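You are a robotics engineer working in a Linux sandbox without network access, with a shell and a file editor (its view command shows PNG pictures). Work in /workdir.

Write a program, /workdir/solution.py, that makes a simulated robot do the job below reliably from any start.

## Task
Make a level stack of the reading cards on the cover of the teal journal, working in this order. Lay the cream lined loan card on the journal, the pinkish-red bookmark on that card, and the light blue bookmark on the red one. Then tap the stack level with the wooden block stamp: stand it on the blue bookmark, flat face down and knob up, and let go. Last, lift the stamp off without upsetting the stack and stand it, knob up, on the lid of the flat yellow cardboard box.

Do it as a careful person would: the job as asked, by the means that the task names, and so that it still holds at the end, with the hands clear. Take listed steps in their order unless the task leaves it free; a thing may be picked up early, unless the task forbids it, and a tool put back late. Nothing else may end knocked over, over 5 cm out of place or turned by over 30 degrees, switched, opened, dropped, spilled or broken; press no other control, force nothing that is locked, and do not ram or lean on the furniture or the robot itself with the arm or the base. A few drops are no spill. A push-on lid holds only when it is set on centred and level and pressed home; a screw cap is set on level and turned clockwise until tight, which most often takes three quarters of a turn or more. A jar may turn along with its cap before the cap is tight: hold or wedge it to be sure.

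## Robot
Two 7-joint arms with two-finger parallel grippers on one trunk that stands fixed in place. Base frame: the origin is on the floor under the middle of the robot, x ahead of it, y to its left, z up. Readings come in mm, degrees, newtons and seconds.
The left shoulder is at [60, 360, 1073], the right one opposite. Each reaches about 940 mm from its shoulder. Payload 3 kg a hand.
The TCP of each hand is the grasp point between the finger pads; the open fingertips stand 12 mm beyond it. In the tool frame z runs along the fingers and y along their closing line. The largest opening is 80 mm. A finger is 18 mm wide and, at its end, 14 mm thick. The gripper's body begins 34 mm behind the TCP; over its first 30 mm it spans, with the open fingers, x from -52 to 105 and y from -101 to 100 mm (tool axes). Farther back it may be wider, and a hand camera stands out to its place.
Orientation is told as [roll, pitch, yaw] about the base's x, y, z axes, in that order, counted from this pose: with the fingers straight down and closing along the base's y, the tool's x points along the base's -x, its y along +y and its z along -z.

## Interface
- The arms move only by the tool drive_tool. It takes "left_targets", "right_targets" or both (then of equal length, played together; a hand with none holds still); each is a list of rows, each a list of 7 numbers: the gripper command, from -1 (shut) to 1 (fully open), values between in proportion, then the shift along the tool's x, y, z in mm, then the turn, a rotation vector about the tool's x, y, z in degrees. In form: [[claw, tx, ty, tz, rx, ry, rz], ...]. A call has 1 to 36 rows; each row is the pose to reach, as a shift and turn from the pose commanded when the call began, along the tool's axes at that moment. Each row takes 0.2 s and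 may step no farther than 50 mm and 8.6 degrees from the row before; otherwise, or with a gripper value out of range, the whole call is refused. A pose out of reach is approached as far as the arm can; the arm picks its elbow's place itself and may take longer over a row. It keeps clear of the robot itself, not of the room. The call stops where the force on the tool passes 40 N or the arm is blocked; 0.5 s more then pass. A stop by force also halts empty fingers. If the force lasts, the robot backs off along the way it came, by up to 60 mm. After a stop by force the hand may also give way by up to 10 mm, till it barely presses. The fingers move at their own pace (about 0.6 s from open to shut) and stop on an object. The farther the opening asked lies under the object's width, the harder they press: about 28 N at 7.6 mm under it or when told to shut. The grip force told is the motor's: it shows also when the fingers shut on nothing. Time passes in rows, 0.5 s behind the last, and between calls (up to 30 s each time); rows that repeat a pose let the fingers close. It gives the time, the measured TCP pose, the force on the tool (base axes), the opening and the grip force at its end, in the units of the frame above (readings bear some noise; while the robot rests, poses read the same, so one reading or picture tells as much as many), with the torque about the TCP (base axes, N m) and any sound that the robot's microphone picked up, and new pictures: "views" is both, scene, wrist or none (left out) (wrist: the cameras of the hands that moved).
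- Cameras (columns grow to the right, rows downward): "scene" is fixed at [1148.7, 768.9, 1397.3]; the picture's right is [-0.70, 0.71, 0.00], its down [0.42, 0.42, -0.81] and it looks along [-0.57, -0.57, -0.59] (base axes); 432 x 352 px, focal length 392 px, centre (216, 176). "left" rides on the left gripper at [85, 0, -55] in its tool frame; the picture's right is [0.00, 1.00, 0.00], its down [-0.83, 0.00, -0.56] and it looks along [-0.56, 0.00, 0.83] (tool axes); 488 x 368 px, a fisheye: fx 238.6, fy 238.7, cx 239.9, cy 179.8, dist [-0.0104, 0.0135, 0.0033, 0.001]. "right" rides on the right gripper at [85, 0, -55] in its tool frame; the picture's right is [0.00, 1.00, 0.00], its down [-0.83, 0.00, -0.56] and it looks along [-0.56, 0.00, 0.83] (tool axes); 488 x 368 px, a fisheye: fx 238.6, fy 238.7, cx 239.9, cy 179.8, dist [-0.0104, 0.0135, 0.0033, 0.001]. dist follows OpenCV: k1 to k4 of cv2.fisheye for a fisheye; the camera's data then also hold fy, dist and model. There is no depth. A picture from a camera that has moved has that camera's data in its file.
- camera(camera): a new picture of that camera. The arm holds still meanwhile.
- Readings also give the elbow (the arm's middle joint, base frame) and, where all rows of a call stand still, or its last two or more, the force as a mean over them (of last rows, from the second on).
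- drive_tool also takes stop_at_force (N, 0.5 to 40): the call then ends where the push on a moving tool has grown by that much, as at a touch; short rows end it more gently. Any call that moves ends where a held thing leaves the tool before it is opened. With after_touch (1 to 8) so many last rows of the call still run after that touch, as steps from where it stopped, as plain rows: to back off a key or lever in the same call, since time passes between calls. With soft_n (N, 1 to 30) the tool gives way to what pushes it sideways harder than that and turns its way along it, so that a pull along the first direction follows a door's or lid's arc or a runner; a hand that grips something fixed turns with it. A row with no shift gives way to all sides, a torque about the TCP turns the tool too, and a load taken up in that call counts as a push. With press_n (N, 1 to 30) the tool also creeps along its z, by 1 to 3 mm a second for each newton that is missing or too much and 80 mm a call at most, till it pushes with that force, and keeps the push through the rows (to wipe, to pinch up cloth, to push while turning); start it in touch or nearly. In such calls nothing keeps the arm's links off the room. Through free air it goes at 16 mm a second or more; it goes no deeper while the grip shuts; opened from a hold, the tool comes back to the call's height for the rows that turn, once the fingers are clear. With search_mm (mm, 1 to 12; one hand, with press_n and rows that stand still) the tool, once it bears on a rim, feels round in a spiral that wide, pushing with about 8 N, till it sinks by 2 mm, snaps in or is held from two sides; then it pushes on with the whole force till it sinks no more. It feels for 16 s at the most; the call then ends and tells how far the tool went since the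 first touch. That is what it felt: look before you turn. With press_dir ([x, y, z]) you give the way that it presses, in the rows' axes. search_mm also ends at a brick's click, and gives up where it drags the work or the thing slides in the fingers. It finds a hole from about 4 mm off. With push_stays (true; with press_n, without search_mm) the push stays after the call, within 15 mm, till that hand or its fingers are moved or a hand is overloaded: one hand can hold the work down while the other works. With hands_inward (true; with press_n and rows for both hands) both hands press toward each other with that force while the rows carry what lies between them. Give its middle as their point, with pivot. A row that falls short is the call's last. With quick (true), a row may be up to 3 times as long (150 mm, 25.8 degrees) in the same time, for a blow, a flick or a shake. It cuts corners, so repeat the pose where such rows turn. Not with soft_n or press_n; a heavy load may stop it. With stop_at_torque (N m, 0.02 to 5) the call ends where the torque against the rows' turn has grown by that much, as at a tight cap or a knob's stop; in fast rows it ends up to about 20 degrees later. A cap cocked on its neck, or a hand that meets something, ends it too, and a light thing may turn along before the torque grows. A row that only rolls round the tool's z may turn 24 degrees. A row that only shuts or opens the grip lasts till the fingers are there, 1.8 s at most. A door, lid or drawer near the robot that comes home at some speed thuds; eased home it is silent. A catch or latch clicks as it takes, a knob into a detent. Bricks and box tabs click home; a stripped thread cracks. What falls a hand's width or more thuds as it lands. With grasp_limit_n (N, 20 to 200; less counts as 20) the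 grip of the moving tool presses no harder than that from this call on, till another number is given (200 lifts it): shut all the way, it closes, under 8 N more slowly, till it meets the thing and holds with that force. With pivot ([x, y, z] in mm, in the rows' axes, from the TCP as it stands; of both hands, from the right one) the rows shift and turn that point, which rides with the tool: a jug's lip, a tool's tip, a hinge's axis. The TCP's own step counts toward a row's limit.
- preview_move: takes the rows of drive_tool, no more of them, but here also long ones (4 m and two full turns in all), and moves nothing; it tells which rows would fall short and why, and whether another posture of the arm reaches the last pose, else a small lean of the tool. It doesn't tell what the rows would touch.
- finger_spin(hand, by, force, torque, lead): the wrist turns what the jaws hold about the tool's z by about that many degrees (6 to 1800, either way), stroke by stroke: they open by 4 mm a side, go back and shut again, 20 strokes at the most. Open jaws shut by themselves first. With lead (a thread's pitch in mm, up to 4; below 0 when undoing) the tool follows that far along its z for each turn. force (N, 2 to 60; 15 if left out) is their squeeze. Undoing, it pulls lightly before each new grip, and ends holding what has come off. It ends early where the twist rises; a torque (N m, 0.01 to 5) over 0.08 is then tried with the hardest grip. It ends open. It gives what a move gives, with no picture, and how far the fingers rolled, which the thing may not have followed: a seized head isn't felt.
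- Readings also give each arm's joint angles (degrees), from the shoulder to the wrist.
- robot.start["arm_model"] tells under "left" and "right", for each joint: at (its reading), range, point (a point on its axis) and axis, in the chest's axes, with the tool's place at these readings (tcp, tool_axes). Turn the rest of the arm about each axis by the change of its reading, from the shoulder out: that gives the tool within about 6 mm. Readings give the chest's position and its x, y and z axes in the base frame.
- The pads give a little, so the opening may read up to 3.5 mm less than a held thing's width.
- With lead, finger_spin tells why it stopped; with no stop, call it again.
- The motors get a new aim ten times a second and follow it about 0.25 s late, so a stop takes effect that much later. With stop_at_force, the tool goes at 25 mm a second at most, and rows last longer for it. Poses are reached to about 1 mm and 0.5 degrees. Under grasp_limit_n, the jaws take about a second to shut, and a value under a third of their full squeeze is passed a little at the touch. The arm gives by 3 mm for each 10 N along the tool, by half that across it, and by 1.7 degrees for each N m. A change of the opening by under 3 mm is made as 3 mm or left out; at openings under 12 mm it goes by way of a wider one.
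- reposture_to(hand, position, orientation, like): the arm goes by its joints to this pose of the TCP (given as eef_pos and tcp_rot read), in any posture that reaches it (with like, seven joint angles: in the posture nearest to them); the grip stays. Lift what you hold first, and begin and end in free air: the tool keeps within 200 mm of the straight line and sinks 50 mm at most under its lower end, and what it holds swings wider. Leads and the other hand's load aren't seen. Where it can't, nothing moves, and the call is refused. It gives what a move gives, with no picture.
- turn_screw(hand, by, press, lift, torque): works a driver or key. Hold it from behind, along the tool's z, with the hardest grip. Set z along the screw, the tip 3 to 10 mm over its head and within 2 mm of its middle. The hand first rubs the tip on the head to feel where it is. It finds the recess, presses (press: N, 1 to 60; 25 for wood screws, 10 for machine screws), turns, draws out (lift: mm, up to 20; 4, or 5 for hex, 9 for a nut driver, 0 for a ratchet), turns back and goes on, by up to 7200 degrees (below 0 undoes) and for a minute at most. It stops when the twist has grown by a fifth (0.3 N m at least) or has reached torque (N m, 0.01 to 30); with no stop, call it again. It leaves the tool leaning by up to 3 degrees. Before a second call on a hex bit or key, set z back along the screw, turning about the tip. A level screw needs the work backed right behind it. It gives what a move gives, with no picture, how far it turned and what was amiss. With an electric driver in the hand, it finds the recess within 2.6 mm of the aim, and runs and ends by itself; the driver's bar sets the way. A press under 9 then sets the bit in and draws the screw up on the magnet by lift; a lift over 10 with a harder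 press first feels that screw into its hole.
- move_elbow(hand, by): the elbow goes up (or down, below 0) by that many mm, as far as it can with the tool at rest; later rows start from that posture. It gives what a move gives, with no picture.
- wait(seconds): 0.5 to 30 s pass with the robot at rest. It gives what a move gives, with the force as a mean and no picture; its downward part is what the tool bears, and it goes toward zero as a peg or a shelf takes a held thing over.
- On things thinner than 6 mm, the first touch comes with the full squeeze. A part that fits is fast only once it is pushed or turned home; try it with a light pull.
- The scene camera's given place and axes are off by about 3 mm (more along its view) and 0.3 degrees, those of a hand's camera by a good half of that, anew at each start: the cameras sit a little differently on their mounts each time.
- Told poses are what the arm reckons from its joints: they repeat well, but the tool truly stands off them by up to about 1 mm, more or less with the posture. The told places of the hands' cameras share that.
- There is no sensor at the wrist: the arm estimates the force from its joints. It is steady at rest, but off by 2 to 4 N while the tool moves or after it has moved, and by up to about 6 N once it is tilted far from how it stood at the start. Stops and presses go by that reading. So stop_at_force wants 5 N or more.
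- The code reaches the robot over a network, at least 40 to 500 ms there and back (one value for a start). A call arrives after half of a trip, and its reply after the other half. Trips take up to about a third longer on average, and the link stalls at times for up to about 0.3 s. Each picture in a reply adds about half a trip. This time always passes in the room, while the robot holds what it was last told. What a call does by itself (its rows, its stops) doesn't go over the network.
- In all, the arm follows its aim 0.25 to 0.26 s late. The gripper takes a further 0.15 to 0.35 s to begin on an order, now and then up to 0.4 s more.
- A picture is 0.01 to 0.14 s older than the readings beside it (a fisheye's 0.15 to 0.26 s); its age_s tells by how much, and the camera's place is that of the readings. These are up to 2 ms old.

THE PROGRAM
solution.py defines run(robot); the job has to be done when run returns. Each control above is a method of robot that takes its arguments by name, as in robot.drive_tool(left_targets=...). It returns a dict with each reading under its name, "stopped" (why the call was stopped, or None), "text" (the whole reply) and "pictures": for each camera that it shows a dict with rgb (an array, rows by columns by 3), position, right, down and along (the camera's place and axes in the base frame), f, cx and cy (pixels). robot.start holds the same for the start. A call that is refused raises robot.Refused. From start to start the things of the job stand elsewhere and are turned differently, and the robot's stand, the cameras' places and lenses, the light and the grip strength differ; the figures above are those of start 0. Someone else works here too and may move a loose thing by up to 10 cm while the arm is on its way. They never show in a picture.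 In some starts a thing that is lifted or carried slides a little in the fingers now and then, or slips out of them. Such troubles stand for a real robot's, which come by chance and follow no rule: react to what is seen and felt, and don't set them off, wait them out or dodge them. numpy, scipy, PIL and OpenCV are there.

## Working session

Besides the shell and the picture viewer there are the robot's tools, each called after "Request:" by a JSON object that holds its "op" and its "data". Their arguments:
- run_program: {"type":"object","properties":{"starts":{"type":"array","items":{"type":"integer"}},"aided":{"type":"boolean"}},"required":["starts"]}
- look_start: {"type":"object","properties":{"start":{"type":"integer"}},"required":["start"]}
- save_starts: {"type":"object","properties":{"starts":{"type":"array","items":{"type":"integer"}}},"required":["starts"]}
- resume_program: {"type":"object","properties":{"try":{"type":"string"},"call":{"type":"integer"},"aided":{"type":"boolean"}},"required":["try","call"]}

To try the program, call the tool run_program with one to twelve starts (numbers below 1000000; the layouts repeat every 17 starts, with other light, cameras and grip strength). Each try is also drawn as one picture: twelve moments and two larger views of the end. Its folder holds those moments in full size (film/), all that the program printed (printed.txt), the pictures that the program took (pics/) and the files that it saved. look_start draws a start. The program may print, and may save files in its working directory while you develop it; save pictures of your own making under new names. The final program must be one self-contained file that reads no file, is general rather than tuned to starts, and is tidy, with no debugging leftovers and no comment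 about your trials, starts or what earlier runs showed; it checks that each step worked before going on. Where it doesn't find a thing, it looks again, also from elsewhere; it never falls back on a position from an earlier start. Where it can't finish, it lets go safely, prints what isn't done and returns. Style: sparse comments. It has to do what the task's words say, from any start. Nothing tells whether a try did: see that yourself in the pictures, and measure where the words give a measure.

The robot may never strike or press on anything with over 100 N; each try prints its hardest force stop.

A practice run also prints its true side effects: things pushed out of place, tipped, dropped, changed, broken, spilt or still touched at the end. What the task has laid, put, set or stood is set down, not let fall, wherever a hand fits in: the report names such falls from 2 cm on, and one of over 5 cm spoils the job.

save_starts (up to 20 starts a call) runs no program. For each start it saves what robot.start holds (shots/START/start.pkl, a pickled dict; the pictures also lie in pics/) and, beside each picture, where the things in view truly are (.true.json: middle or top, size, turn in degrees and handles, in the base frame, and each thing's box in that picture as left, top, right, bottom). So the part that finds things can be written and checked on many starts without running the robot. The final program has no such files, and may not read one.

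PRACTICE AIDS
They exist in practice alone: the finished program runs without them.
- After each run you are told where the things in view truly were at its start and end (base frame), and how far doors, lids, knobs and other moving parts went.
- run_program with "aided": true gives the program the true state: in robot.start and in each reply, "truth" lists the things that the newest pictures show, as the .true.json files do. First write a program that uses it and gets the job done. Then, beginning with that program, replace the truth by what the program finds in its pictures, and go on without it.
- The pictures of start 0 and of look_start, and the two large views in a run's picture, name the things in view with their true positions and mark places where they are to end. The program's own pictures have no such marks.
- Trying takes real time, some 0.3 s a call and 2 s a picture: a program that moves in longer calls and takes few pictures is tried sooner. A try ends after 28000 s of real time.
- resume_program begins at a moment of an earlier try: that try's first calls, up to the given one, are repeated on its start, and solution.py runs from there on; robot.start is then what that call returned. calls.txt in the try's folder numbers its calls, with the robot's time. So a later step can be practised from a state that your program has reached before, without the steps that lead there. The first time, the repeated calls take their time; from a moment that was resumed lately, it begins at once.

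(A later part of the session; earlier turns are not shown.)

View /workdir/dev/m0.png

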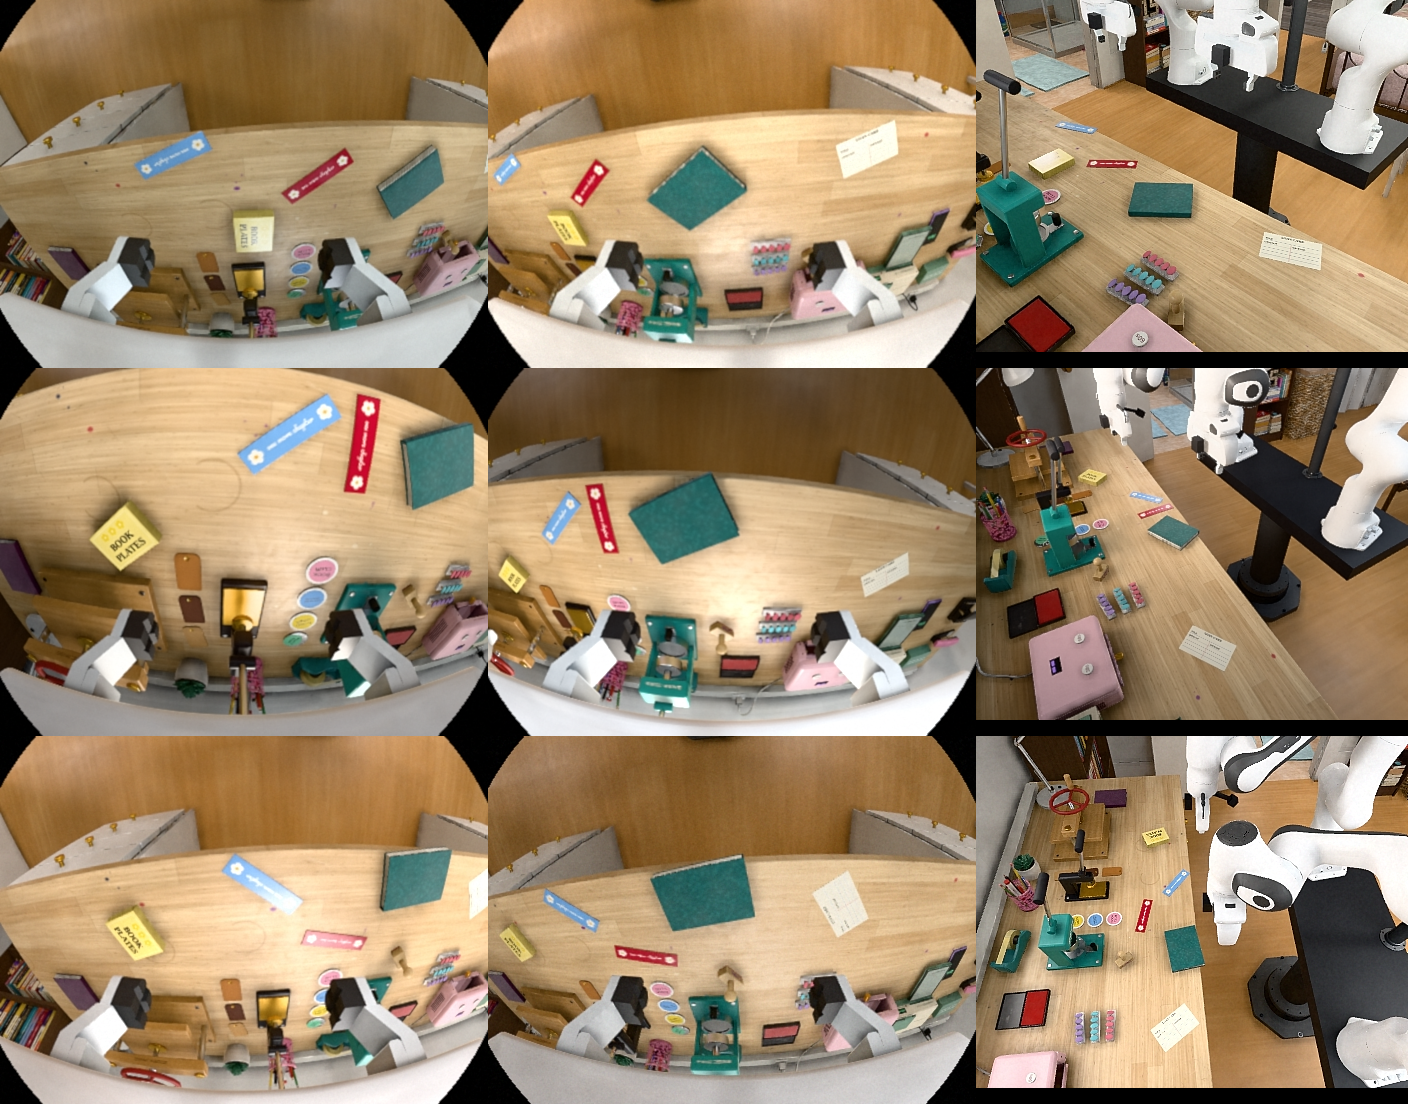

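View /workdir/dev/m3.png

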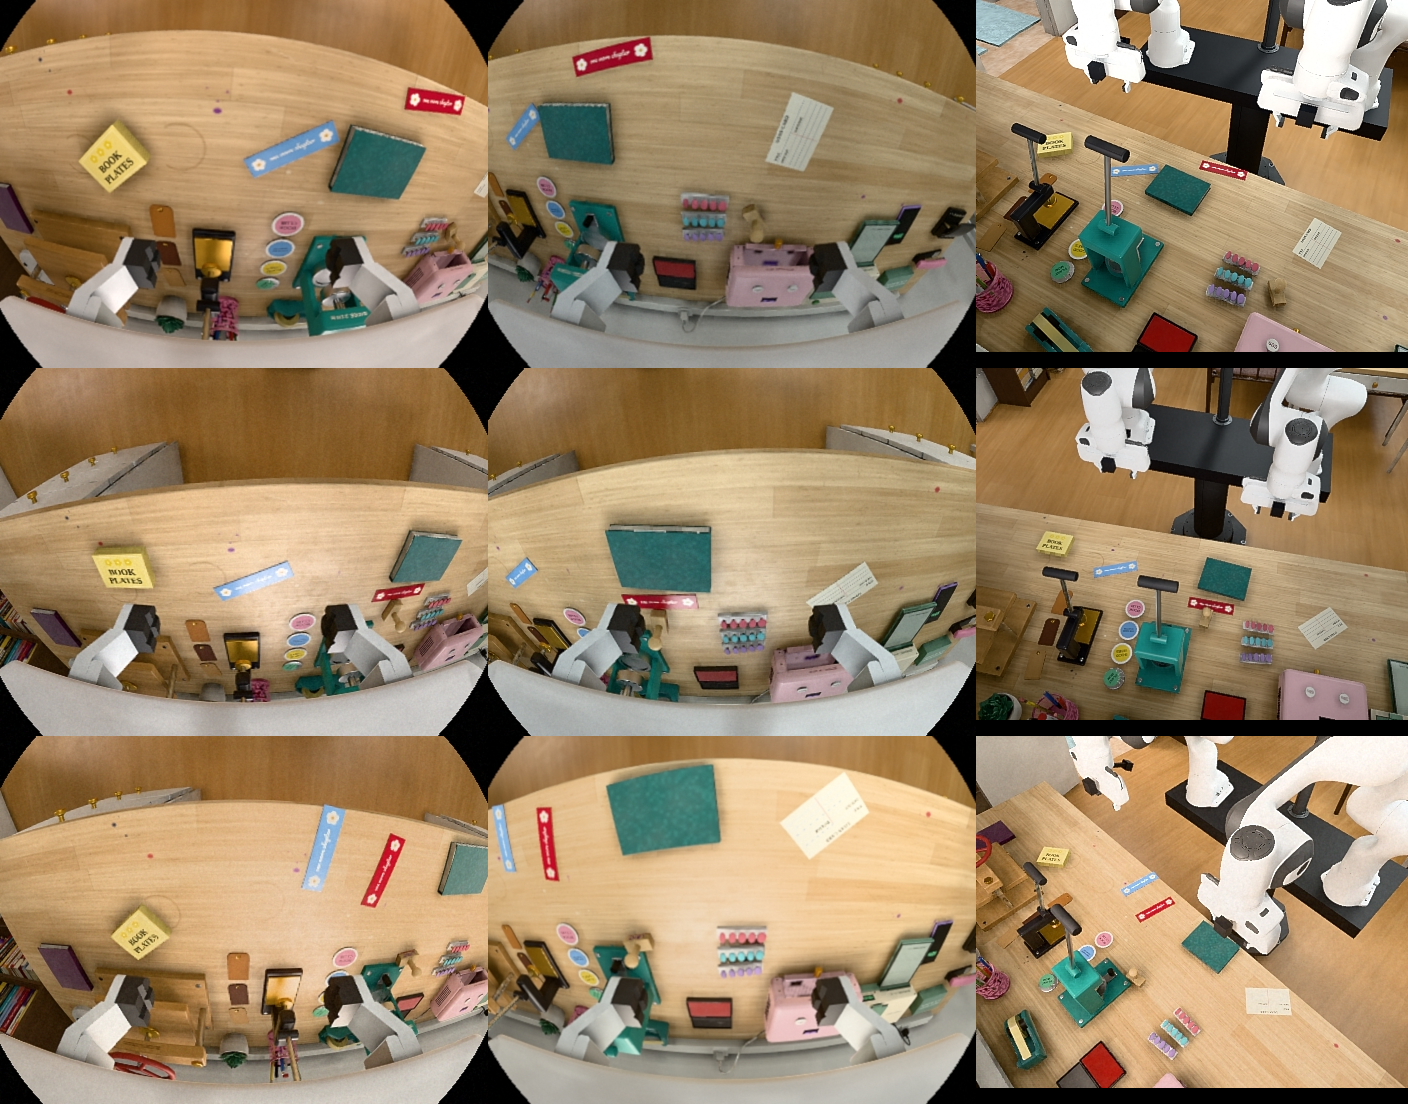

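View /workdir/dev/m6.png

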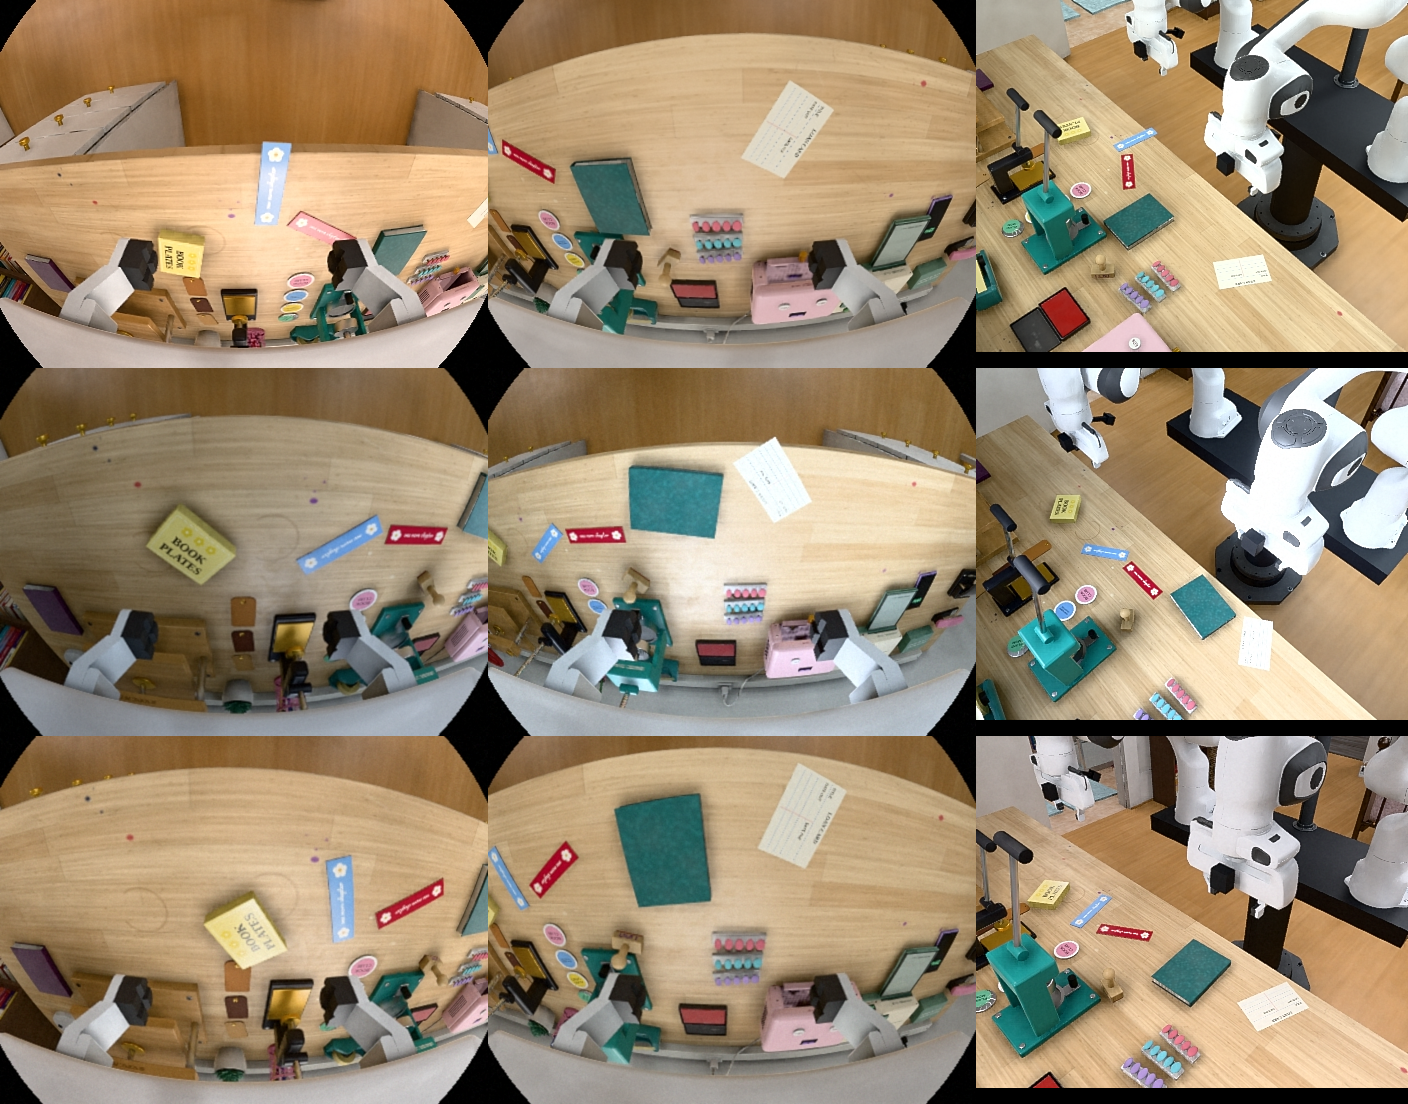

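```bash
cd /workdir; cat > dev/core0.py <<'E'
import numpy as np, cv2
from scipy.spatial.transform import Rotation as Rot

R0 = np.diag([-1., 1., -1.])
UP = np.array([0., 0., 1.])

def project(pic, pts):
    d = np.asarray(pts, float) - pic['position']
    x, y, z = d @ pic['right'], d @ pic['down'], d @ pic['along']
    if pic.get('model') == 'fisheye':
        r = np.maximum(np.hypot(x, y), 1e-9)
        t = np.arctan2(r, z)
        k = pic['dist']; t2 = t * t
        s = t * (1 + t2 * (k[0] + t2 * (k[1] + t2 * (k[2] + t2 * k[3])))) / r
        return np.stack([pic['cx'] + pic['f'] * x * s, pic['cy'] + pic['fy'] * y * s], -1)
    z = np.maximum(z, 1e-6)
    return np.stack([pic['cx'] + pic['f'] * x / z, pic['cy'] + pic['f'] * y / z], -1)

def ortho(pic, x0, x1, y0, y1, z, mm=1.0):
    X, Y = np.meshgrid(np.arange(x0, x1, mm), np.arange(y0, y1, mm), indexing='ij')
    uv = project(pic, np.stack([X, Y, np.full_like(X, z)], -1)).astype(np.float32)
    return cv2.remap(np.asarray(pic['rgb']), uv[..., 0], uv[..., 1], cv2.INTER_CUBIC)

def pose_R(rpy):
    return Rot.from_euler('xyz', rpy, degrees=True).as_matrix() @ R0

def rpy_of(R):
    return Rot.from_matrix(R @ R0).as_euler('xyz', degrees=True)

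def down(yaw):
    return pose_R([0, 0, yaw])

def leaned(R, heading, lean):
    h = np.radians(heading)
    return Rot.from_rotvec(np.radians(lean) * np.array([np.sin(h), -np.cos(h), 0])).as_matrix() @ R

class Hand:
    def __init__(s, robot, side):
        s.robot, s.side, s.claw = robot, side, 1.0
        s.take(robot.start)
    def take(s, r):
        s.r = r
        s.p = np.array(r[s.side + '_eef_pos'], float)
        s.R = pose_R(r[s.side + '_tcp_rot'])
        s.f = np.array(r[s.side + '_ft_force'], float)
        s.gap = r[s.side + '_finger_gap']
        s.q = r[s.side + '_joint angles']
        return r
    def go(s, p=None, R=None, gap=None, step=30., turn=7., hold=0, **kw):
        p = s.p if p is None else np.asarray(p, float)
        R = s.R if R is None else R
        if gap is not None: s.claw = gap / 40 - 1
        ang = np.degrees(np.linalg.norm(Rot.from_matrix(s.R.T @ R).as_rotvec()))
        n = int(max(1, np.ceil(np.linalg.norm(p - s.p) / step), np.ceil(ang / turn)))
        while True:
            d = s.R.T @ (p - s.p); w = np.degrees(Rot.from_matrix(s.R.T @ R).as_rotvec())
            m = min(n, 36 - hold)
            rows = [[s.claw, *map(float, d * k / n), *map(float, w * k / n)] for k in range(1, m + 1)]
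            rows += [rows[-1]] * hold
            r = s.take(s.robot.drive_tool(**{s.side + '_targets': rows}, **kw))
            n -= m
            if n <= 0 or r['stopped']: return r
    def say(s, tag=''):
        print(tag, s.p, np.round(rpy_of(s.R), 1), 'F', s.f, 'gap', s.gap, s.r[s.side + '_finger_force'], 'q', s.q, s.r['stopped'])

def truth(r, name):
    t = r.get('truth')
    return [x for x in t if x['name'] == name]
E
cat > dev/o.py <<'E'
import sys,pickle; sys.path.insert(0,'dev')
from core0 import *
from PIL import Image
s=pickle.load(open('shots/0/start.pkl','rb'))
a=[ortho(s['pictures'][c],400,1100,-700,700,760) for c in ['left','right']]
Image.fromarray(np.vstack(a)).resize((1050,1050)).save('dev/o.png')
import json
for n in range(17):
    d={}
    for c in ['scene','left','right']:
        for t in json.load(open(f'shots/{n}/pics/000_{c}.true.json'))['things']:
            if t['name'] in('loan card','hand-bound journal','wooden bookmark','rubber stamp','book plate box'): d[(t['name'],tuple(t['centre']))]=t
    print(n,' '.join('%s L%d R%d'%(k[0].split()[-1],np.hypot(k[1][0]-60,k[1][1]-360),np.hypot(k[1][0]-60,k[1][1]+360)) for k in sorted(d)))
E
python3 dev/o.py
```

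```text
0 box L883 R758 journal L637 R824 card L544 R1013 stamp L816 R1146 bookmark L856 R567 bookmark L719 R685
1 box L1044 R679 journal L615 R683 card L682 R1084 stamp L857 R952 bookmark L765 R555 bookmark L700 R599
2 box L1064 R659 journal L614 R657 card L552 R850 stamp L772 R845 bookmark L821 R565 bookmark L811 R719
3 box L1021 R612 journal L740 R695 card L638 R952 stamp L814 R1034 bookmark L588 R645 bookmark L815 R620
4 box L972 R602 journal L615 R791 card L679 R1075 stamp L762 R887 bookmark L833 R662 bookmark L716 R853
5 box L1072 R681 journal L544 R754 card L526 R942 stamp L794 R886 bookmark L734 R553 bookmark L679 R634
6 box L982 R693 journal L773 R850 card L612 R948 stamp L900 R1022 bookmark L779 R578 bookmark L786 R700
7 box L964 R654 journal L595 R796 card L542 R898 stamp L790 R868 bookmark L724 R741 bookmark L821 R697
8 box L933 R665 journal L627 R808 card L552 R910 stamp L801 R879 bookmark L731 R698 bookmark L811 R650
9 box L1003 R576 journal L741 R712 card L652 R999 stamp L680 R951 bookmark L648 R616 bookmark L803 R580
10 box L916 R605 journal L585 R768 card L662 R994 stamp L806 R892 bookmark L844 R694 bookmark L772 R741
11 box L891 R656 journal L595 R844 card L526 R1003 stamp L736 R858 bookmark L677 R590 bookmark L628 R668
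12 box L878 R529 journal L684 R787 card L650 R1018 stamp L778 R1036 bookmark L726 R618 bookmark L855 R723
13 box L822 R562 journal L579 R784 card L483 R956 stamp L683 R751 bookmark L647 R640 bookmark L842 R729
14 box L787 R716 journal L597 R871 card L710 R1084 stamp L793 R952 bookmark L718 R631 bookmark L786 R843
15 box L1074 R782 journal L610 R807 card L606 R1019 stamp L686 R1001 bookmark L607 R664 bookmark L832 R603
16 box L878 R583 journal L604 R845 card L649 R1000 stamp L896 R820 bookmark L749 R550 bookmark L722 R633
```

View /workdir/dev/o.png

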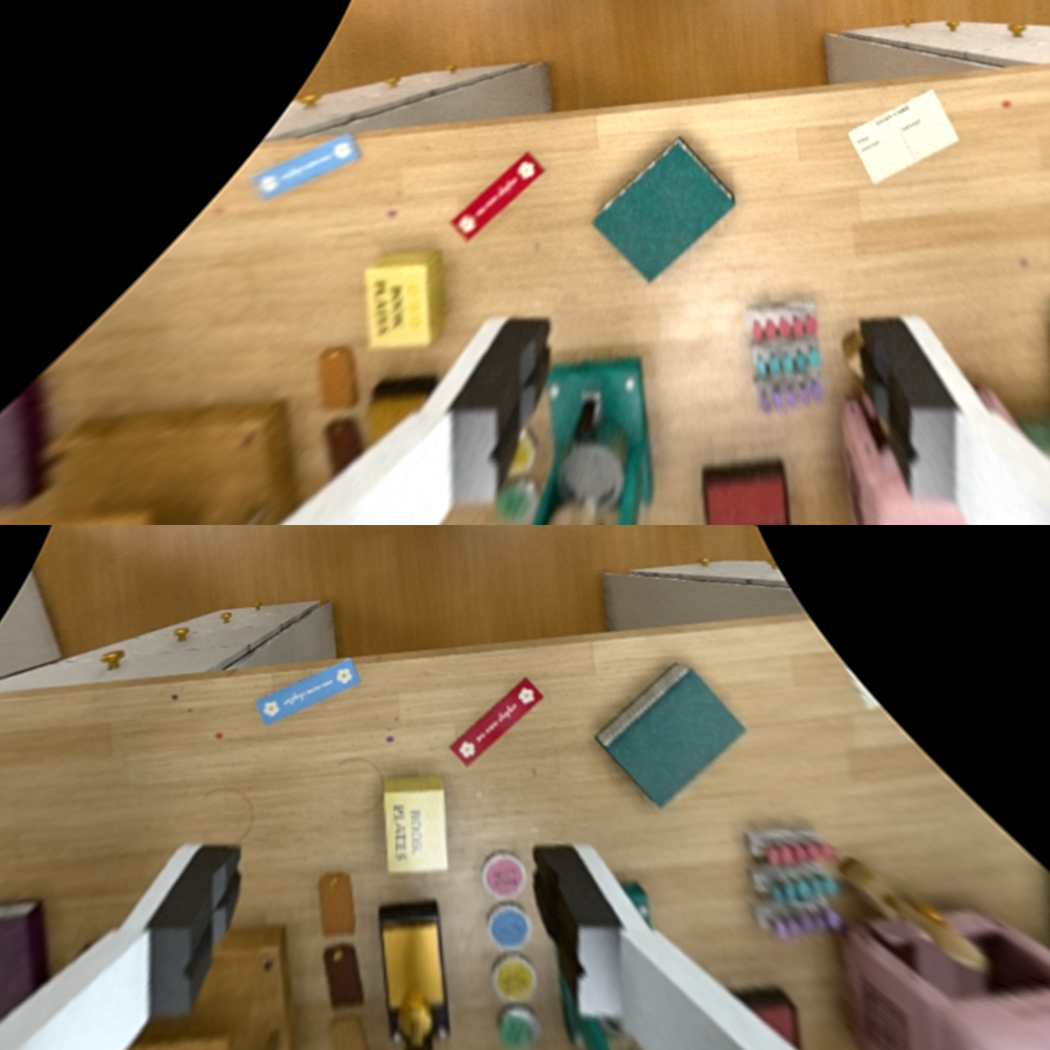

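```bash
cd /workdir; cat > dev/e1.py <<'E'

def show(robot, name, cam='scene'):
    r = robot.camera(camera=cam)
    print('   TRUE', [(t['centre'], t['yaw'], t['tilt'], t['foot_top_z']) for t in truth(r, name)])

def run(robot):
    L = Hand(robot, 'left')
    c = truth(robot.start, 'loan card')[0]
    print(robot.start['truth'] if 0 else '')
    cx, cy, _ = c['centre']
    L.go([cx, cy, 850], down(27), gap=60); L.say('above')
    L.go([cx, cy, 785], hold=2, views='wrist'); L.say('low')
    r = L.go([cx, cy, 765], step=3, stop_at_force=5); L.say('touch'); print(r['text'])
    z = L.p[2]
    r = L.go(L.p - [0, 0, 1], hold=3); L.say('press')
    z = L.p[2]
    L.go([cx + 10, cy, z], down(60), step=8, turn=4, hold=2); L.say('turn'); show(robot, 'loan card')
    L.go([cx + 10, cy, z], down(95), step=8, turn=4, hold=2); L.say('turn'); show(robot, 'loan card')
    L.go([cx - 10, cy, z], step=8, turn=4, hold=2); L.say('slide'); show(robot, 'loan card')
    L.go(L.p + [0, 0, 30]); L.say('up'); show(robot, 'loan card', 'left')
E
cat dev/core0.py dev/e1.py > solution.py
```

```text
(no output)
```

Request:
{"op": "run_program", "data": {"starts": [0], "aided": true}}

```text
start 0: the program ran to its end; ended at 20 s after 12 calls; force stops 1, the hardest at 40 N; side effects: none; picture: runs/002_start0/film.png
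truly, at the start (base frame, mm): loan card middle [584.0, 507.0, 760.0], turned 117.0 degrees; hand-bound journal middle [674.0, 190.0, 769.0], turned -137.0 degrees; wooden bookmark middle [663.0, -33.0, 761.0], turned 132.0 degrees; wooden bookmark middle [623.0, -285.0, 761.0], turned -65.0 degrees; rubber stamp middle [871.0, 451.0, 796.0], turned 42.0 degrees; book plate box middle [787.0, -142.0, 771.0], turned 3.0 degrees; tag embosser lever middle [941.0, -147.0, 979.0], turned to -0.0 degrees (shut 0.0, open 70.0); press-on nail set middle [817.0, 343.0, 771.0], turned -84.0 degrees
truly, at the end (base frame, mm): loan card middle [586.0, 502.0, 760.0], turned 124.0 degrees; hand-bound journal middle [674.0, 190.0, 769.0], turned -137.0 degrees; wooden bookmark middle [663.0, -33.0, 761.0], turned 132.0 degrees; wooden bookmark middle [623.0, -285.0, 761.0], turned -65.0 degrees; rubber stamp middle [871.0, 451.0, 796.0], turned 42.0 degrees; book plate box middle [787.0, -142.0, 771.0], turned 3.0 degrees; press-on nail set middle [817.0, 343.0, 771.0], turned -84.0 degrees; press-on nail set middle [862.0, 348.0, 771.0], turned -80.0 degrees; press-on nail set middle [907.0, 352.0, 771.0], turned -76.0 degrees; nail lamp 30 second button middle [966.0, 564.0, 852.0], slid to -0.0 (shut 0.0, open 3.0); paper cassette middle [878.0, 764.0, 781.0], turned -84.0 degrees; nail lamp 60 second button middle [974.0, 485.0, 852.0], slid to -0.0 (shut 0.0, open 3.0); nail lamp tray middle [977.0, 525.0, 771.0], slid to 0.0 (shut 0.0, open 120.0); nail lamp middle [1000.0, 527.0, 804.0], turned -84.0 degrees; phone middle [821.0, 856.0, 764.0], turned -78.0 degrees; tag embosser lever middle [941.0, -147.0, 979.0], turned to -0.0 degrees (shut 0.0, open 70.0)
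truly, parts that move: tag embosser lever turns from 0 (shut) to 70 (open) degrees: -0 at the start, -0 to -0 on the way, -0 at the end; nail lamp 30 second button slides from 0 (shut) to 3 (open) mm: -0 at the start, -0 to -0 on the way, -0 at the end; nail lamp 60 second button slides from 0 (shut) to 3 (open) mm: -0 at the start, -0 to -0 on the way, -0 at the end; nail lamp tray slides from 0 (shut) to 120 (open) mm: 0 at the start, 0 to 0 on the way, 0 at the end

above [584.2 506.6 850.3] [-0.2  0.  26.9] F [-0.2 -1.6 -0.9] gap 60.0 0.1 q [-10.2, 20.1, -5.2, 128.5, 3.9, 31.5, 8.5] None
low [583.8 507.1 785. ] [-0.2 -0.1 26.9] F [0.  0.9 0.5] gap 60.0 0.1 q [-11.0, 29.0, -4.2, 127.2, 5.3, 23.8, 7.4] None
touch [584.  507.3 773.3] [-0.1 -0.1 26.9] F [-0.7  0.6  1.2] gap 60.0 0.2 q [-11.2, 30.8, -4.0, 126.7, 5.5, 22.6, 7.3] stopped in row 6 (left hand): the force on the tool changed by as much as was asked; the commanded pose now lies on the row's line, as far along as the tool got
clock: 7.3
left_eef_pos: [584.0, 507.3, 773.3]
left_tcp_rot: [-0.1, -0.1, 26.9]
left_ft_force: [-0.7, 0.6, 1.2]
left_ft_torque: [-0.23, 0.03, 0.05]
left_finger_gap: 60.0
left_finger_force: 0.2
left_joint angles: [-11.2, 30.8, -4.0, 126.7, 5.5, 22.6, 7.3]
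left_elbow: [287.1, 410.9, 1302.0]
right_eef_pos: [525.3, -173.2, 1042.1]
right_tcp_rot: [0.0, 0.0, 0.0]
right_ft_force: [-1.2, -0.4, -1.7]
right_ft_torque: [0.11, -0.35, -0.13]
right_finger_gap: 80.0
right_finger_force: 0.1
right_joint angles: [16.4, -6.0, 5.4, 130.0, 0.7, 56.0, 21.4]
right_elbow: [105.1, -338.9, 1396.1]
left joints allow a turn about the tool's z of: [260.0, -150.0]
chest position: [-0.1, 0.1, 1073.1]
chest axes: [[1.0, 0.0, 0.0], [0.0, 1.0, 0.0], [0.0, 0.0, 1.0]]
stopped in row 6 (left hand): the force on the tool changed by as much as was asked; the commanded pose now lies on the row's line, as far along as the tool got
press [584.  507.4 773.2] [-0.  -0.1 27. ] F [-0.7  0.4  3.6] gap 60.0 0.1 q [-11.1, 30.8, -4.1, 126.6, 5.5, 22.6, 7.4] None
turn [594.1 507.3 773.1] [ 0.   0.  60.1] F [-0.6 -0.7  2.1] gap 59.9 0.1 q [-3.6, 32.3, -10.5, 124.3, 13.6, 24.4, 35.1] None
   TRUE [([586.0, 505.0, 760.0], 121.0, 0, [760.0, 761.0])]
turn [594.1 506.6 773. ] [ 0.   0.  94.8] F [-0.5 -1.7  2.4] gap 59.9 0.1 q [3.7, 33.4, -17.1, 123.9, 22.0, 25.6, 64.1] None
   TRUE [([586.0, 502.0, 760.0], 124.0, 0, [760.0, 761.0])]
slide [593.6 506.8 773. ] [ 0.1  0.  94.8] F [ 0.  -2.9  0.3] gap 60.0 0.1 q [3.7, 33.3, -17.1, 124.0, 22.0, 25.6, 64.1] stopped in row 2 (left hand): the force on the tool passed its limit at 40 N (the readings are from after the stop); the commanded pose is now the measured one
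   TRUE [([586.0, 502.0, 760.0], 124.0, 0, [760.0, 761.0])]
up [593.8 507.  802.9] [ 0.1  0.  94.8] F [-0.4 -0.8 -2.2] gap 60.0 0.1 q [5.5, 29.3, -19.3, 125.1, 19.8, 28.5, 65.6] None
   TRUE [([586.0, 502.0, 760.0], 124.0, 0, [760.0, 761.0])]
```

View /workdir/runs/002_start0/film.png

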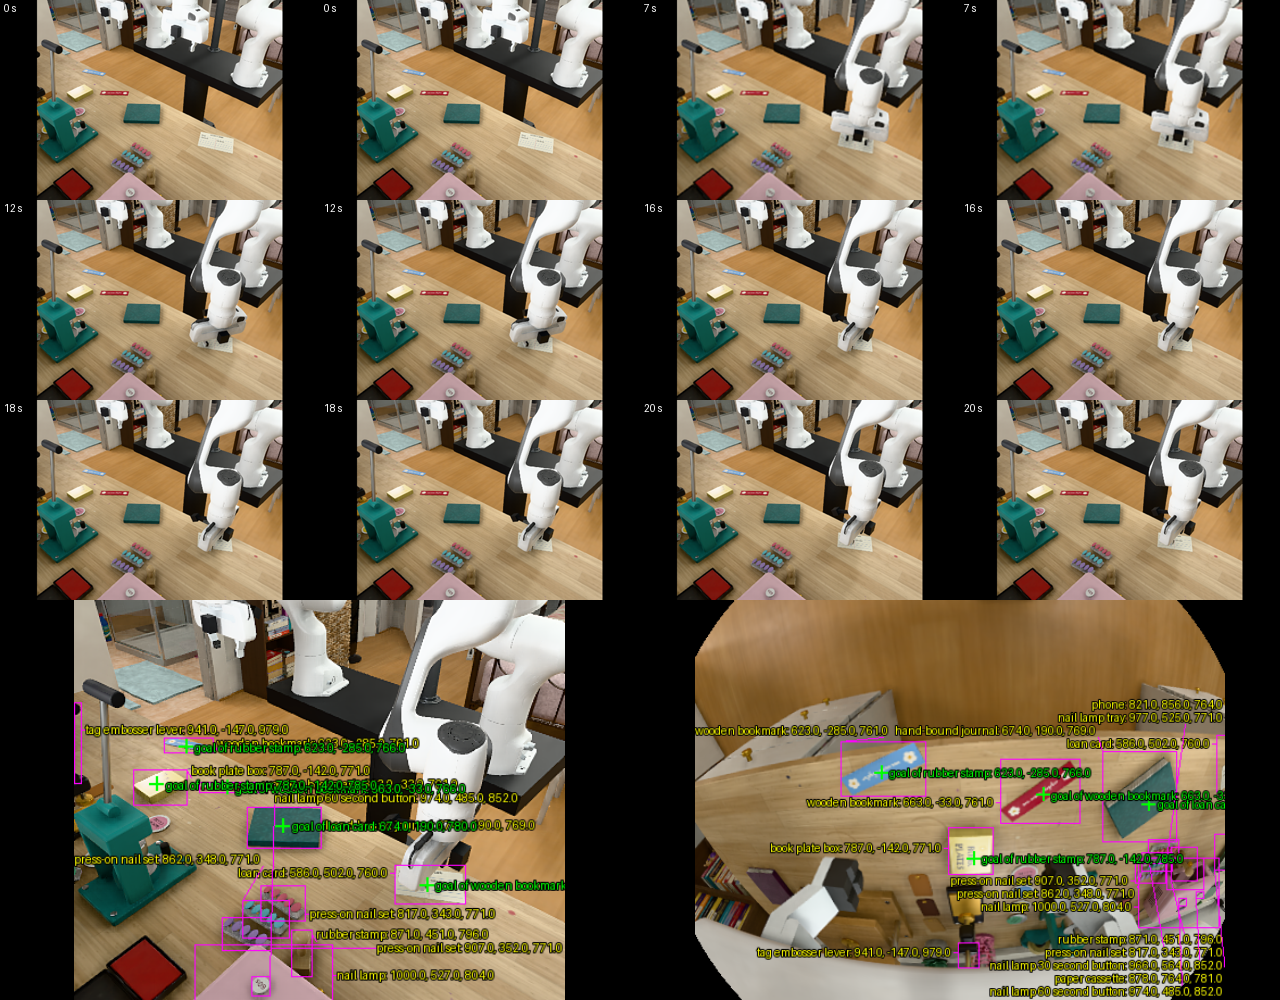

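```bash
cd /workdir; ls runs/002_start0 runs/002_start0/*/; cat runs/002_start0/calls.txt | cut -c1-200
```

```text
runs/002_start0:
calls.txt
film
film.png
pics
printed.txt
solution.py

runs/002_start0/film/:
00_0s.png
01_0s.png
02_7s.png
03_7s.png
04_12s.png
05_12s.png
06_16s.png
07_16s.png
08_18s.png
09_18s.png
10_20s.png
11_20s.png

runs/002_start0/pics/:
000_left.json
000_left.png
000_right.json
000_right.png
000_scene.json
000_scene.png
002_left.json
002_left.png
007_scene.json
007_scene.png
009_scene.json
009_scene.png
011_scene.json
011_scene.png
013_left.json
013_left.png
1 3.1 s drive_tool
2 5.0 s drive_tool
3 7.3 s drive_tool
4 9.0 s drive_tool
5 12.0 s drive_tool
6 12.4 s camera
7 15.8 s drive_tool
8 16.2 s camera
9 17.4 s drive_tool
10 17.8 s camera
11 19.0 s drive_tool
12 19.4 s camera
```

```bash
cd /workdir; cat > dev/e1.py <<'E'

def show(robot, name, cam='scene'):
    r = robot.camera(camera=cam)
    t = truth(r, name)
    print('   TRUE', [(t['centre'], t['yaw'], t['tilt'], t['foot_top_z']) for t in t])
    return t[0]

def run(robot):
    L = Hand(robot, 'left')
    c = truth(robot.start, 'loan card')[0]
    cx, cy, _ = c['centre']
    L.go([cx, cy, 850], down(27), gap=0); L.say('above')
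    L.go([cx, cy, 780], hold=2, views='wrist'); L.say('low')
    r = L.go([cx, cy, 765], step=3, stop_at_force=5); L.say('touch')
    for n in (4, 8):
        L.go(L.p + [25, 0, 0], step=4, press_n=n); L.say('slide %d' % n); c = show(robot, 'loan card')
        L.go(L.p + [0, -25, 0], step=4, press_n=n); L.say('slide %d' % n); c = show(robot, 'loan card')
        L.go(L.p + [-15, 0, 0], step=4, press_n=n); L.say('slide %d' % n); c = show(robot, 'loan card')
    L.go(L.p + [0, 0, 15])
    cx, cy, _ = c['centre']
    y = c['yaw'] - 90
    L.go([cx, cy, 780], down(y), gap=70, hold=3)
    r = L.go([cx, cy, 765], step=3, stop_at_force=5); L.say('touch')
    for n in (5, 10, 15):
        L.go(hold=3, press_n=n); L.say('press')
        y += 20
        L.go(L.p, down(y), turn=3, press_n=n); L.say('turn %d' % n); c = show(robot, 'loan card'); print(L.r['left_ft_torque'])
    L.go(L.p + [25, 0, 0], step=4, press_n=n); L.say('slide %d' % n); c = show(robot, 'loan card')
    L.go(L.p + [0, 0, 30]); L.say('up'); show(robot, 'loan card', 'left')
E
cat dev/core0.py dev/e1.py > solution.py
```

```text
(no output)
```

Request:
{"op": "run_program", "data": {"starts": [0], "aided": true}}

```text
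start 0: the program ran to its end; ended at 46 s after 31 calls; force stops 0; side effects: none; picture: runs/003_start0/film.png
truly, at the start (base frame, mm): loan card middle [584.0, 507.0, 760.0], turned 117.0 degrees; hand-bound journal middle [674.0, 190.0, 769.0], turned -137.0 degrees; wooden bookmark middle [663.0, -33.0, 761.0], turned 132.0 degrees; wooden bookmark middle [623.0, -285.0, 761.0], turned -65.0 degrees; rubber stamp middle [871.0, 451.0, 796.0], turned 42.0 degrees; book plate box middle [787.0, -142.0, 771.0], turned 3.0 degrees; tag embosser lever middle [941.0, -147.0, 979.0], turned to -0.0 degrees (shut 0.0, open 70.0); press-on nail set middle [817.0, 343.0, 771.0], turned -84.0 degrees
truly, at the end (base frame, mm): loan card middle [631.0, 452.0, 760.0], turned 155.0 degrees; hand-bound journal middle [674.0, 190.0, 769.0], turned -137.0 degrees; wooden bookmark middle [663.0, -33.0, 761.0], turned 132.0 degrees; wooden bookmark middle [623.0, -285.0, 761.0], turned -65.0 degrees; rubber stamp middle [871.0, 451.0, 796.0], turned 42.0 degrees; book plate box middle [787.0, -142.0, 771.0], turned 3.0 degrees; press-on nail set middle [817.0, 343.0, 771.0], turned -84.0 degrees; press-on nail set middle [862.0, 348.0, 771.0], turned -80.0 degrees; press-on nail set middle [907.0, 352.0, 771.0], turned -76.0 degrees; nail lamp 60 second button middle [974.0, 485.0, 852.0], slid to -0.0 (shut 0.0, open 3.0); nail lamp tray middle [977.0, 525.0, 771.0], slid to 0.0 (shut 0.0, open 120.0); nail lamp 30 second button middle [966.0, 564.0, 852.0], slid to -0.0 (shut 0.0, open 3.0); nail lamp middle [1000.0, 527.0, 804.0], turned -84.0 degrees; paper cassette middle [878.0, 764.0, 781.0], turned -84.0 degrees; tag embosser lever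 middle [941.0, -147.0, 979.0], turned to -0.0 degrees (shut 0.0, open 70.0); photo printer ribbon lid middle [1008.0, 694.0, 833.0], turned to -0.0 degrees (shut 0.0, open 100.0)
truly, parts that move: tag embosser lever turns from 0 (shut) to 70 (open) degrees: -0 at the start, -0 to -0 on the way, -0 at the end; nail lamp 30 second button slides from 0 (shut) to 3 (open) mm: -0 at the start, -0 to -0 on the way, -0 at the end; nail lamp 60 second button slides from 0 (shut) to 3 (open) mm: -0 at the start, -0 to -0 on the way, -0 at the end; nail lamp tray slides from 0 (shut) to 120 (open) mm: 0 at the start, 0 to 0 on the way, 0 at the end; photo printer ribbon lid turns from 0 (shut) to 100 (open) degrees: -0 at the start, -0 to -0 on the way, -0 at the end
-4.1, 122.6, 5.0, 24.6, 10.9] None
   TRUE [([608.0, 484.0, 760.0], 117.0, 0, [760.0, 761.0])]
slide 4 [595.2 481.3 773. ] [-0.  -0.3 26.9] F [ 2.2 -0.2  3.8] gap 0.0 21.9 q [-8.2, 31.2, -4.0, 125.8, 5.2, 22.8, 10.5] None
   TRUE [([596.0, 483.0, 760.0], 117.0, 0, [760.0, 761.0])]
slide 8 [618.9 482.8 773. ] [ 0.1 -0.1 27. ] F [-6.5  0.5  8.7] gap 0.0 22.2 q [-7.8, 33.8, -4.1, 120.7, 5.0, 25.6, 11.2] None
   TRUE [([620.0, 484.0, 760.0], 117.0, 0, [760.0, 761.0])]
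slide 8 [620.3 459.5 772.8] [ 0.1 -0.4 27. ] F [ 1.4  5.2 10.4] gap 0.0 22.0 q [-5.5, 33.4, -4.1, 121.6, 4.9, 24.8, 13.7] None
   TRUE [([621.0, 461.0, 760.0], 117.0, 0, [760.0, 761.0])]
slide 8 [606.4 457.2 773.1] [-0.1 -0.4 27. ] F [ 4.4 -0.9  5.3] gap 0.0 22.2 q [-5.6, 31.9, -3.9, 124.6, 5.1, 23.3, 13.3] None
   TRUE [([607.0, 459.0, 760.0], 117.0, 0, [760.0, 761.0])]
touch [606.7 459.  773. ] [ 0.   0.3 27. ] F [-2.8 -0.9  0.6] gap 69.7 0.1 q [-5.9, 32.0, -3.9, 124.0, 5.2, 24.4, 13.0] stopped in row 5 (left hand): the force on the tool changed by as much as was asked; the commanded pose now lies on the row's line, as far along as the tool got
press [606.8 459.  772.9] [ 0.   0.2 27. ] F [-4.7 -1.2  5.4] gap 69.7 0.0 q [-5.9, 32.0, -3.9, 124.0, 5.2, 24.3, 13.0] None
turn 5 [607.7 459.1 773. ] [-0.  -0.3 46.7] F [-0.7  1.1  5.9] gap 69.7 0.0 q [-1.3, 32.3, -7.9, 124.1, 10.0, 24.0, 29.5] None
   TRUE [([605.0, 457.0, 760.0], 122.0, 0, [760.0, 761.0])]
[-0.07, -0.09, -0.02]
press [607.8 459.1 772.9] [ 0.  -0.3 46.8] F [-1.9 -1.5  8.8] gap 69.7 0.2 q [-1.3, 32.4, -7.9, 124.0, 10.0, 24.0, 29.6] None
turn 10 [608.8 459.8 773.1] [ 0.   0.2 66.8] F [-0.8 -1.   7.5] gap 69.5 0.0 q [2.5, 32.9, -11.5, 123.3, 15.3, 25.1, 45.8] None
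   TRUE [([607.0, 455.0, 760.0], 139.0, 0, [760.0, 761.0])]
[-0.05, 0.07, -0.32]
press [608.9 459.7 773. ] [ 0.   0.1 67.1] F [-2.4 -0.9 14.2] gap 69.5 0.1 q [2.6, 33.0, -11.6, 123.3, 15.3, 25.1, 46.1] None
turn 15 [609.7 460.4 772.9] [-0.1 -0.1 86.5] F [ 3.5  1.2 17.2] gap 69.3 0.0 q [6.8, 33.7, -15.4, 123.0, 20.0, 25.5, 62.3] None
   TRUE [([609.0, 453.0, 760.0], 155.0, 0, [760.0, 761.0])]
[-0.22, 0.42, -0.16]
slide 15 [631.6 460.  772.8] [ 0.   0.  87.3] F [-6.8  1.1 16.8] gap 69.3 0.0 q [6.9, 36.1, -15.7, 118.2, 19.8, 28.2, 63.8] None
   TRUE [([631.0, 452.0, 760.0], 155.0, 0, [760.0, 761.0])]
up [632.1 459.2 795.5] [-0.1  0.1 87.2] F [ 1.2 -1.2 -1.1] gap 69.7 0.1 q [8.0, 33.0, -16.9, 119.2, 18.6, 30.2, 64.6] None
   TRUE [([631.0, 452.0, 760.0], 155.0, 0, [760.0, 761.0])]
```

```bash
cd /workdir; cat > dev/e1.py <<'E'

def show(robot, name, cam='scene'):
    r = robot.camera(camera=cam)
    t = truth(r, name)
    print('   TRUE', [(t['centre'], t['yaw'], t['tilt'], t['foot_top_z']) for t in t], [(t['centre'], t['yaw']) for t in truth(r, 'hand-bound journal')])
    return t[0] if t else None
def unit(a): return np.array([np.cos(np.radians(a)), np.sin(np.radians(a)), 0])
def wrap(a, m=180): return (a + m / 2) % m - m / 2

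def run(robot):
    L = Hand(robot, 'left')
    c = truth(robot.start, 'loan card')[0]
    H = 5.5; E = np.array([515, 507, 760.]); n = unit(H)
    for i in range(4):
        d = wrap(H - c['yaw'])
        if abs(d) < 3: break
        p = np.array(c['centre']); y = wrap(c['yaw'] - 90 + d / 2 + 20) - d / 2 - 20
        L.go([p[0], p[1], 790], down(y), gap=80, hold=1)
        L.go([p[0], p[1], 765], step=3, stop_at_force=5); L.say('touch')
        L.go(hold=2, press_n=12)
        q = p if i else p + 30 * n
        L.go([q[0], q[1], L.p[2]], down(y + d), turn=4, step=5, press_n=12); L.say('turn')
        L.go(L.p + [0, 0, 20]); c = show(robot, 'loan card')
    p = np.array(c['centre'])
    L.go([p[0], p[1], 785], gap=0, hold=3)
    L.go([p[0], p[1], 765], step=3, stop_at_force=5); L.say('touch')
    d = (p - E) @ n - (63.5 - 36)
    L.go(L.p - d * n, step=5, press_n=5); L.say('slid')
    L.go(L.p + [0, 0, 60]); c = show(robot, 'loan card', 'left')
    p = np.array(c['centre']); h = H + wrap(c['yaw'] - H); u = unit(h)
    tcp = p - u * (63.5 - 12); tcp[2] = 760.5
    R = leaned(down(h - 90), h, 90)
    L.go(tcp - 70 * u + [0, 0, 130], down(h - 90), gap=30); L.say('pre')
    L.go(tcp - 70 * u + [0, 0, 100], R); L.say('pre')
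    L.go(tcp - 60 * u, hold=2, views='both'); L.say('pre')
    L.go(tcp, step=8, hold=2, views='both'); L.say('in')
    L.go(gap=0, hold=5, views='both'); L.say('shut'); show(robot, 'loan card')
    L.go(L.p + [0, 0, 15], step=5); L.say('lift'); show(robot, 'loan card')
    L.go(L.p + [0, 0, 70] + 40 * u, leaned(down(h - 90), h, 55), step=8, turn=4, views='both'); L.say('lift'); show(robot, 'loan card')
    j = truth(robot.start, 'hand-bound journal')[0]
    h = wrap(j['yaw'] + 90); u = unit(h); J = np.array(j['centre']); J[2] = 777.5
    a = 32
    R = leaned(down(h - 90), h, 90 - a)
    far = J + 63.5 * u
    tcp = far - 115 * R[:, 2]
    L.go(L.p + [0, 0, 40])
    L.go(tcp + [0, 0, 30], R, step=20, turn=5, hold=2, views='both'); L.say('over'); show(robot, 'loan card')
    L.go(tcp + [0, 0, 1], step=5, hold=2, views='both'); L.say('down'); show(robot, 'loan card')
    for g in (14, 30, 55, 80):
        L.go(gap=g, hold=2); L.say('open'); show(robot, 'loan card')
    tip = L.p + L.R @ [0, -54, 12]
    R = leaned(down(h - 90), h, 45)
    tip2 = J - 63.5 * u + 2 * u + [0, 0, 2]
    print(tip, tip2)
    L.go(tip2 - R @ [0, -54, 12], R, step=3, turn=2, hold=2, views='both'); L.say('steep'); show(robot, 'loan card')
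    L.go(L.p - 25 * u, step=3, views='both'); L.say('back'); show(robot, 'loan card')
    L.go(L.p + [0, 0, 80]); show(robot, 'loan card')
E
cat dev/core0.py dev/e1.py > solution.py
```

```text
(no output)
```

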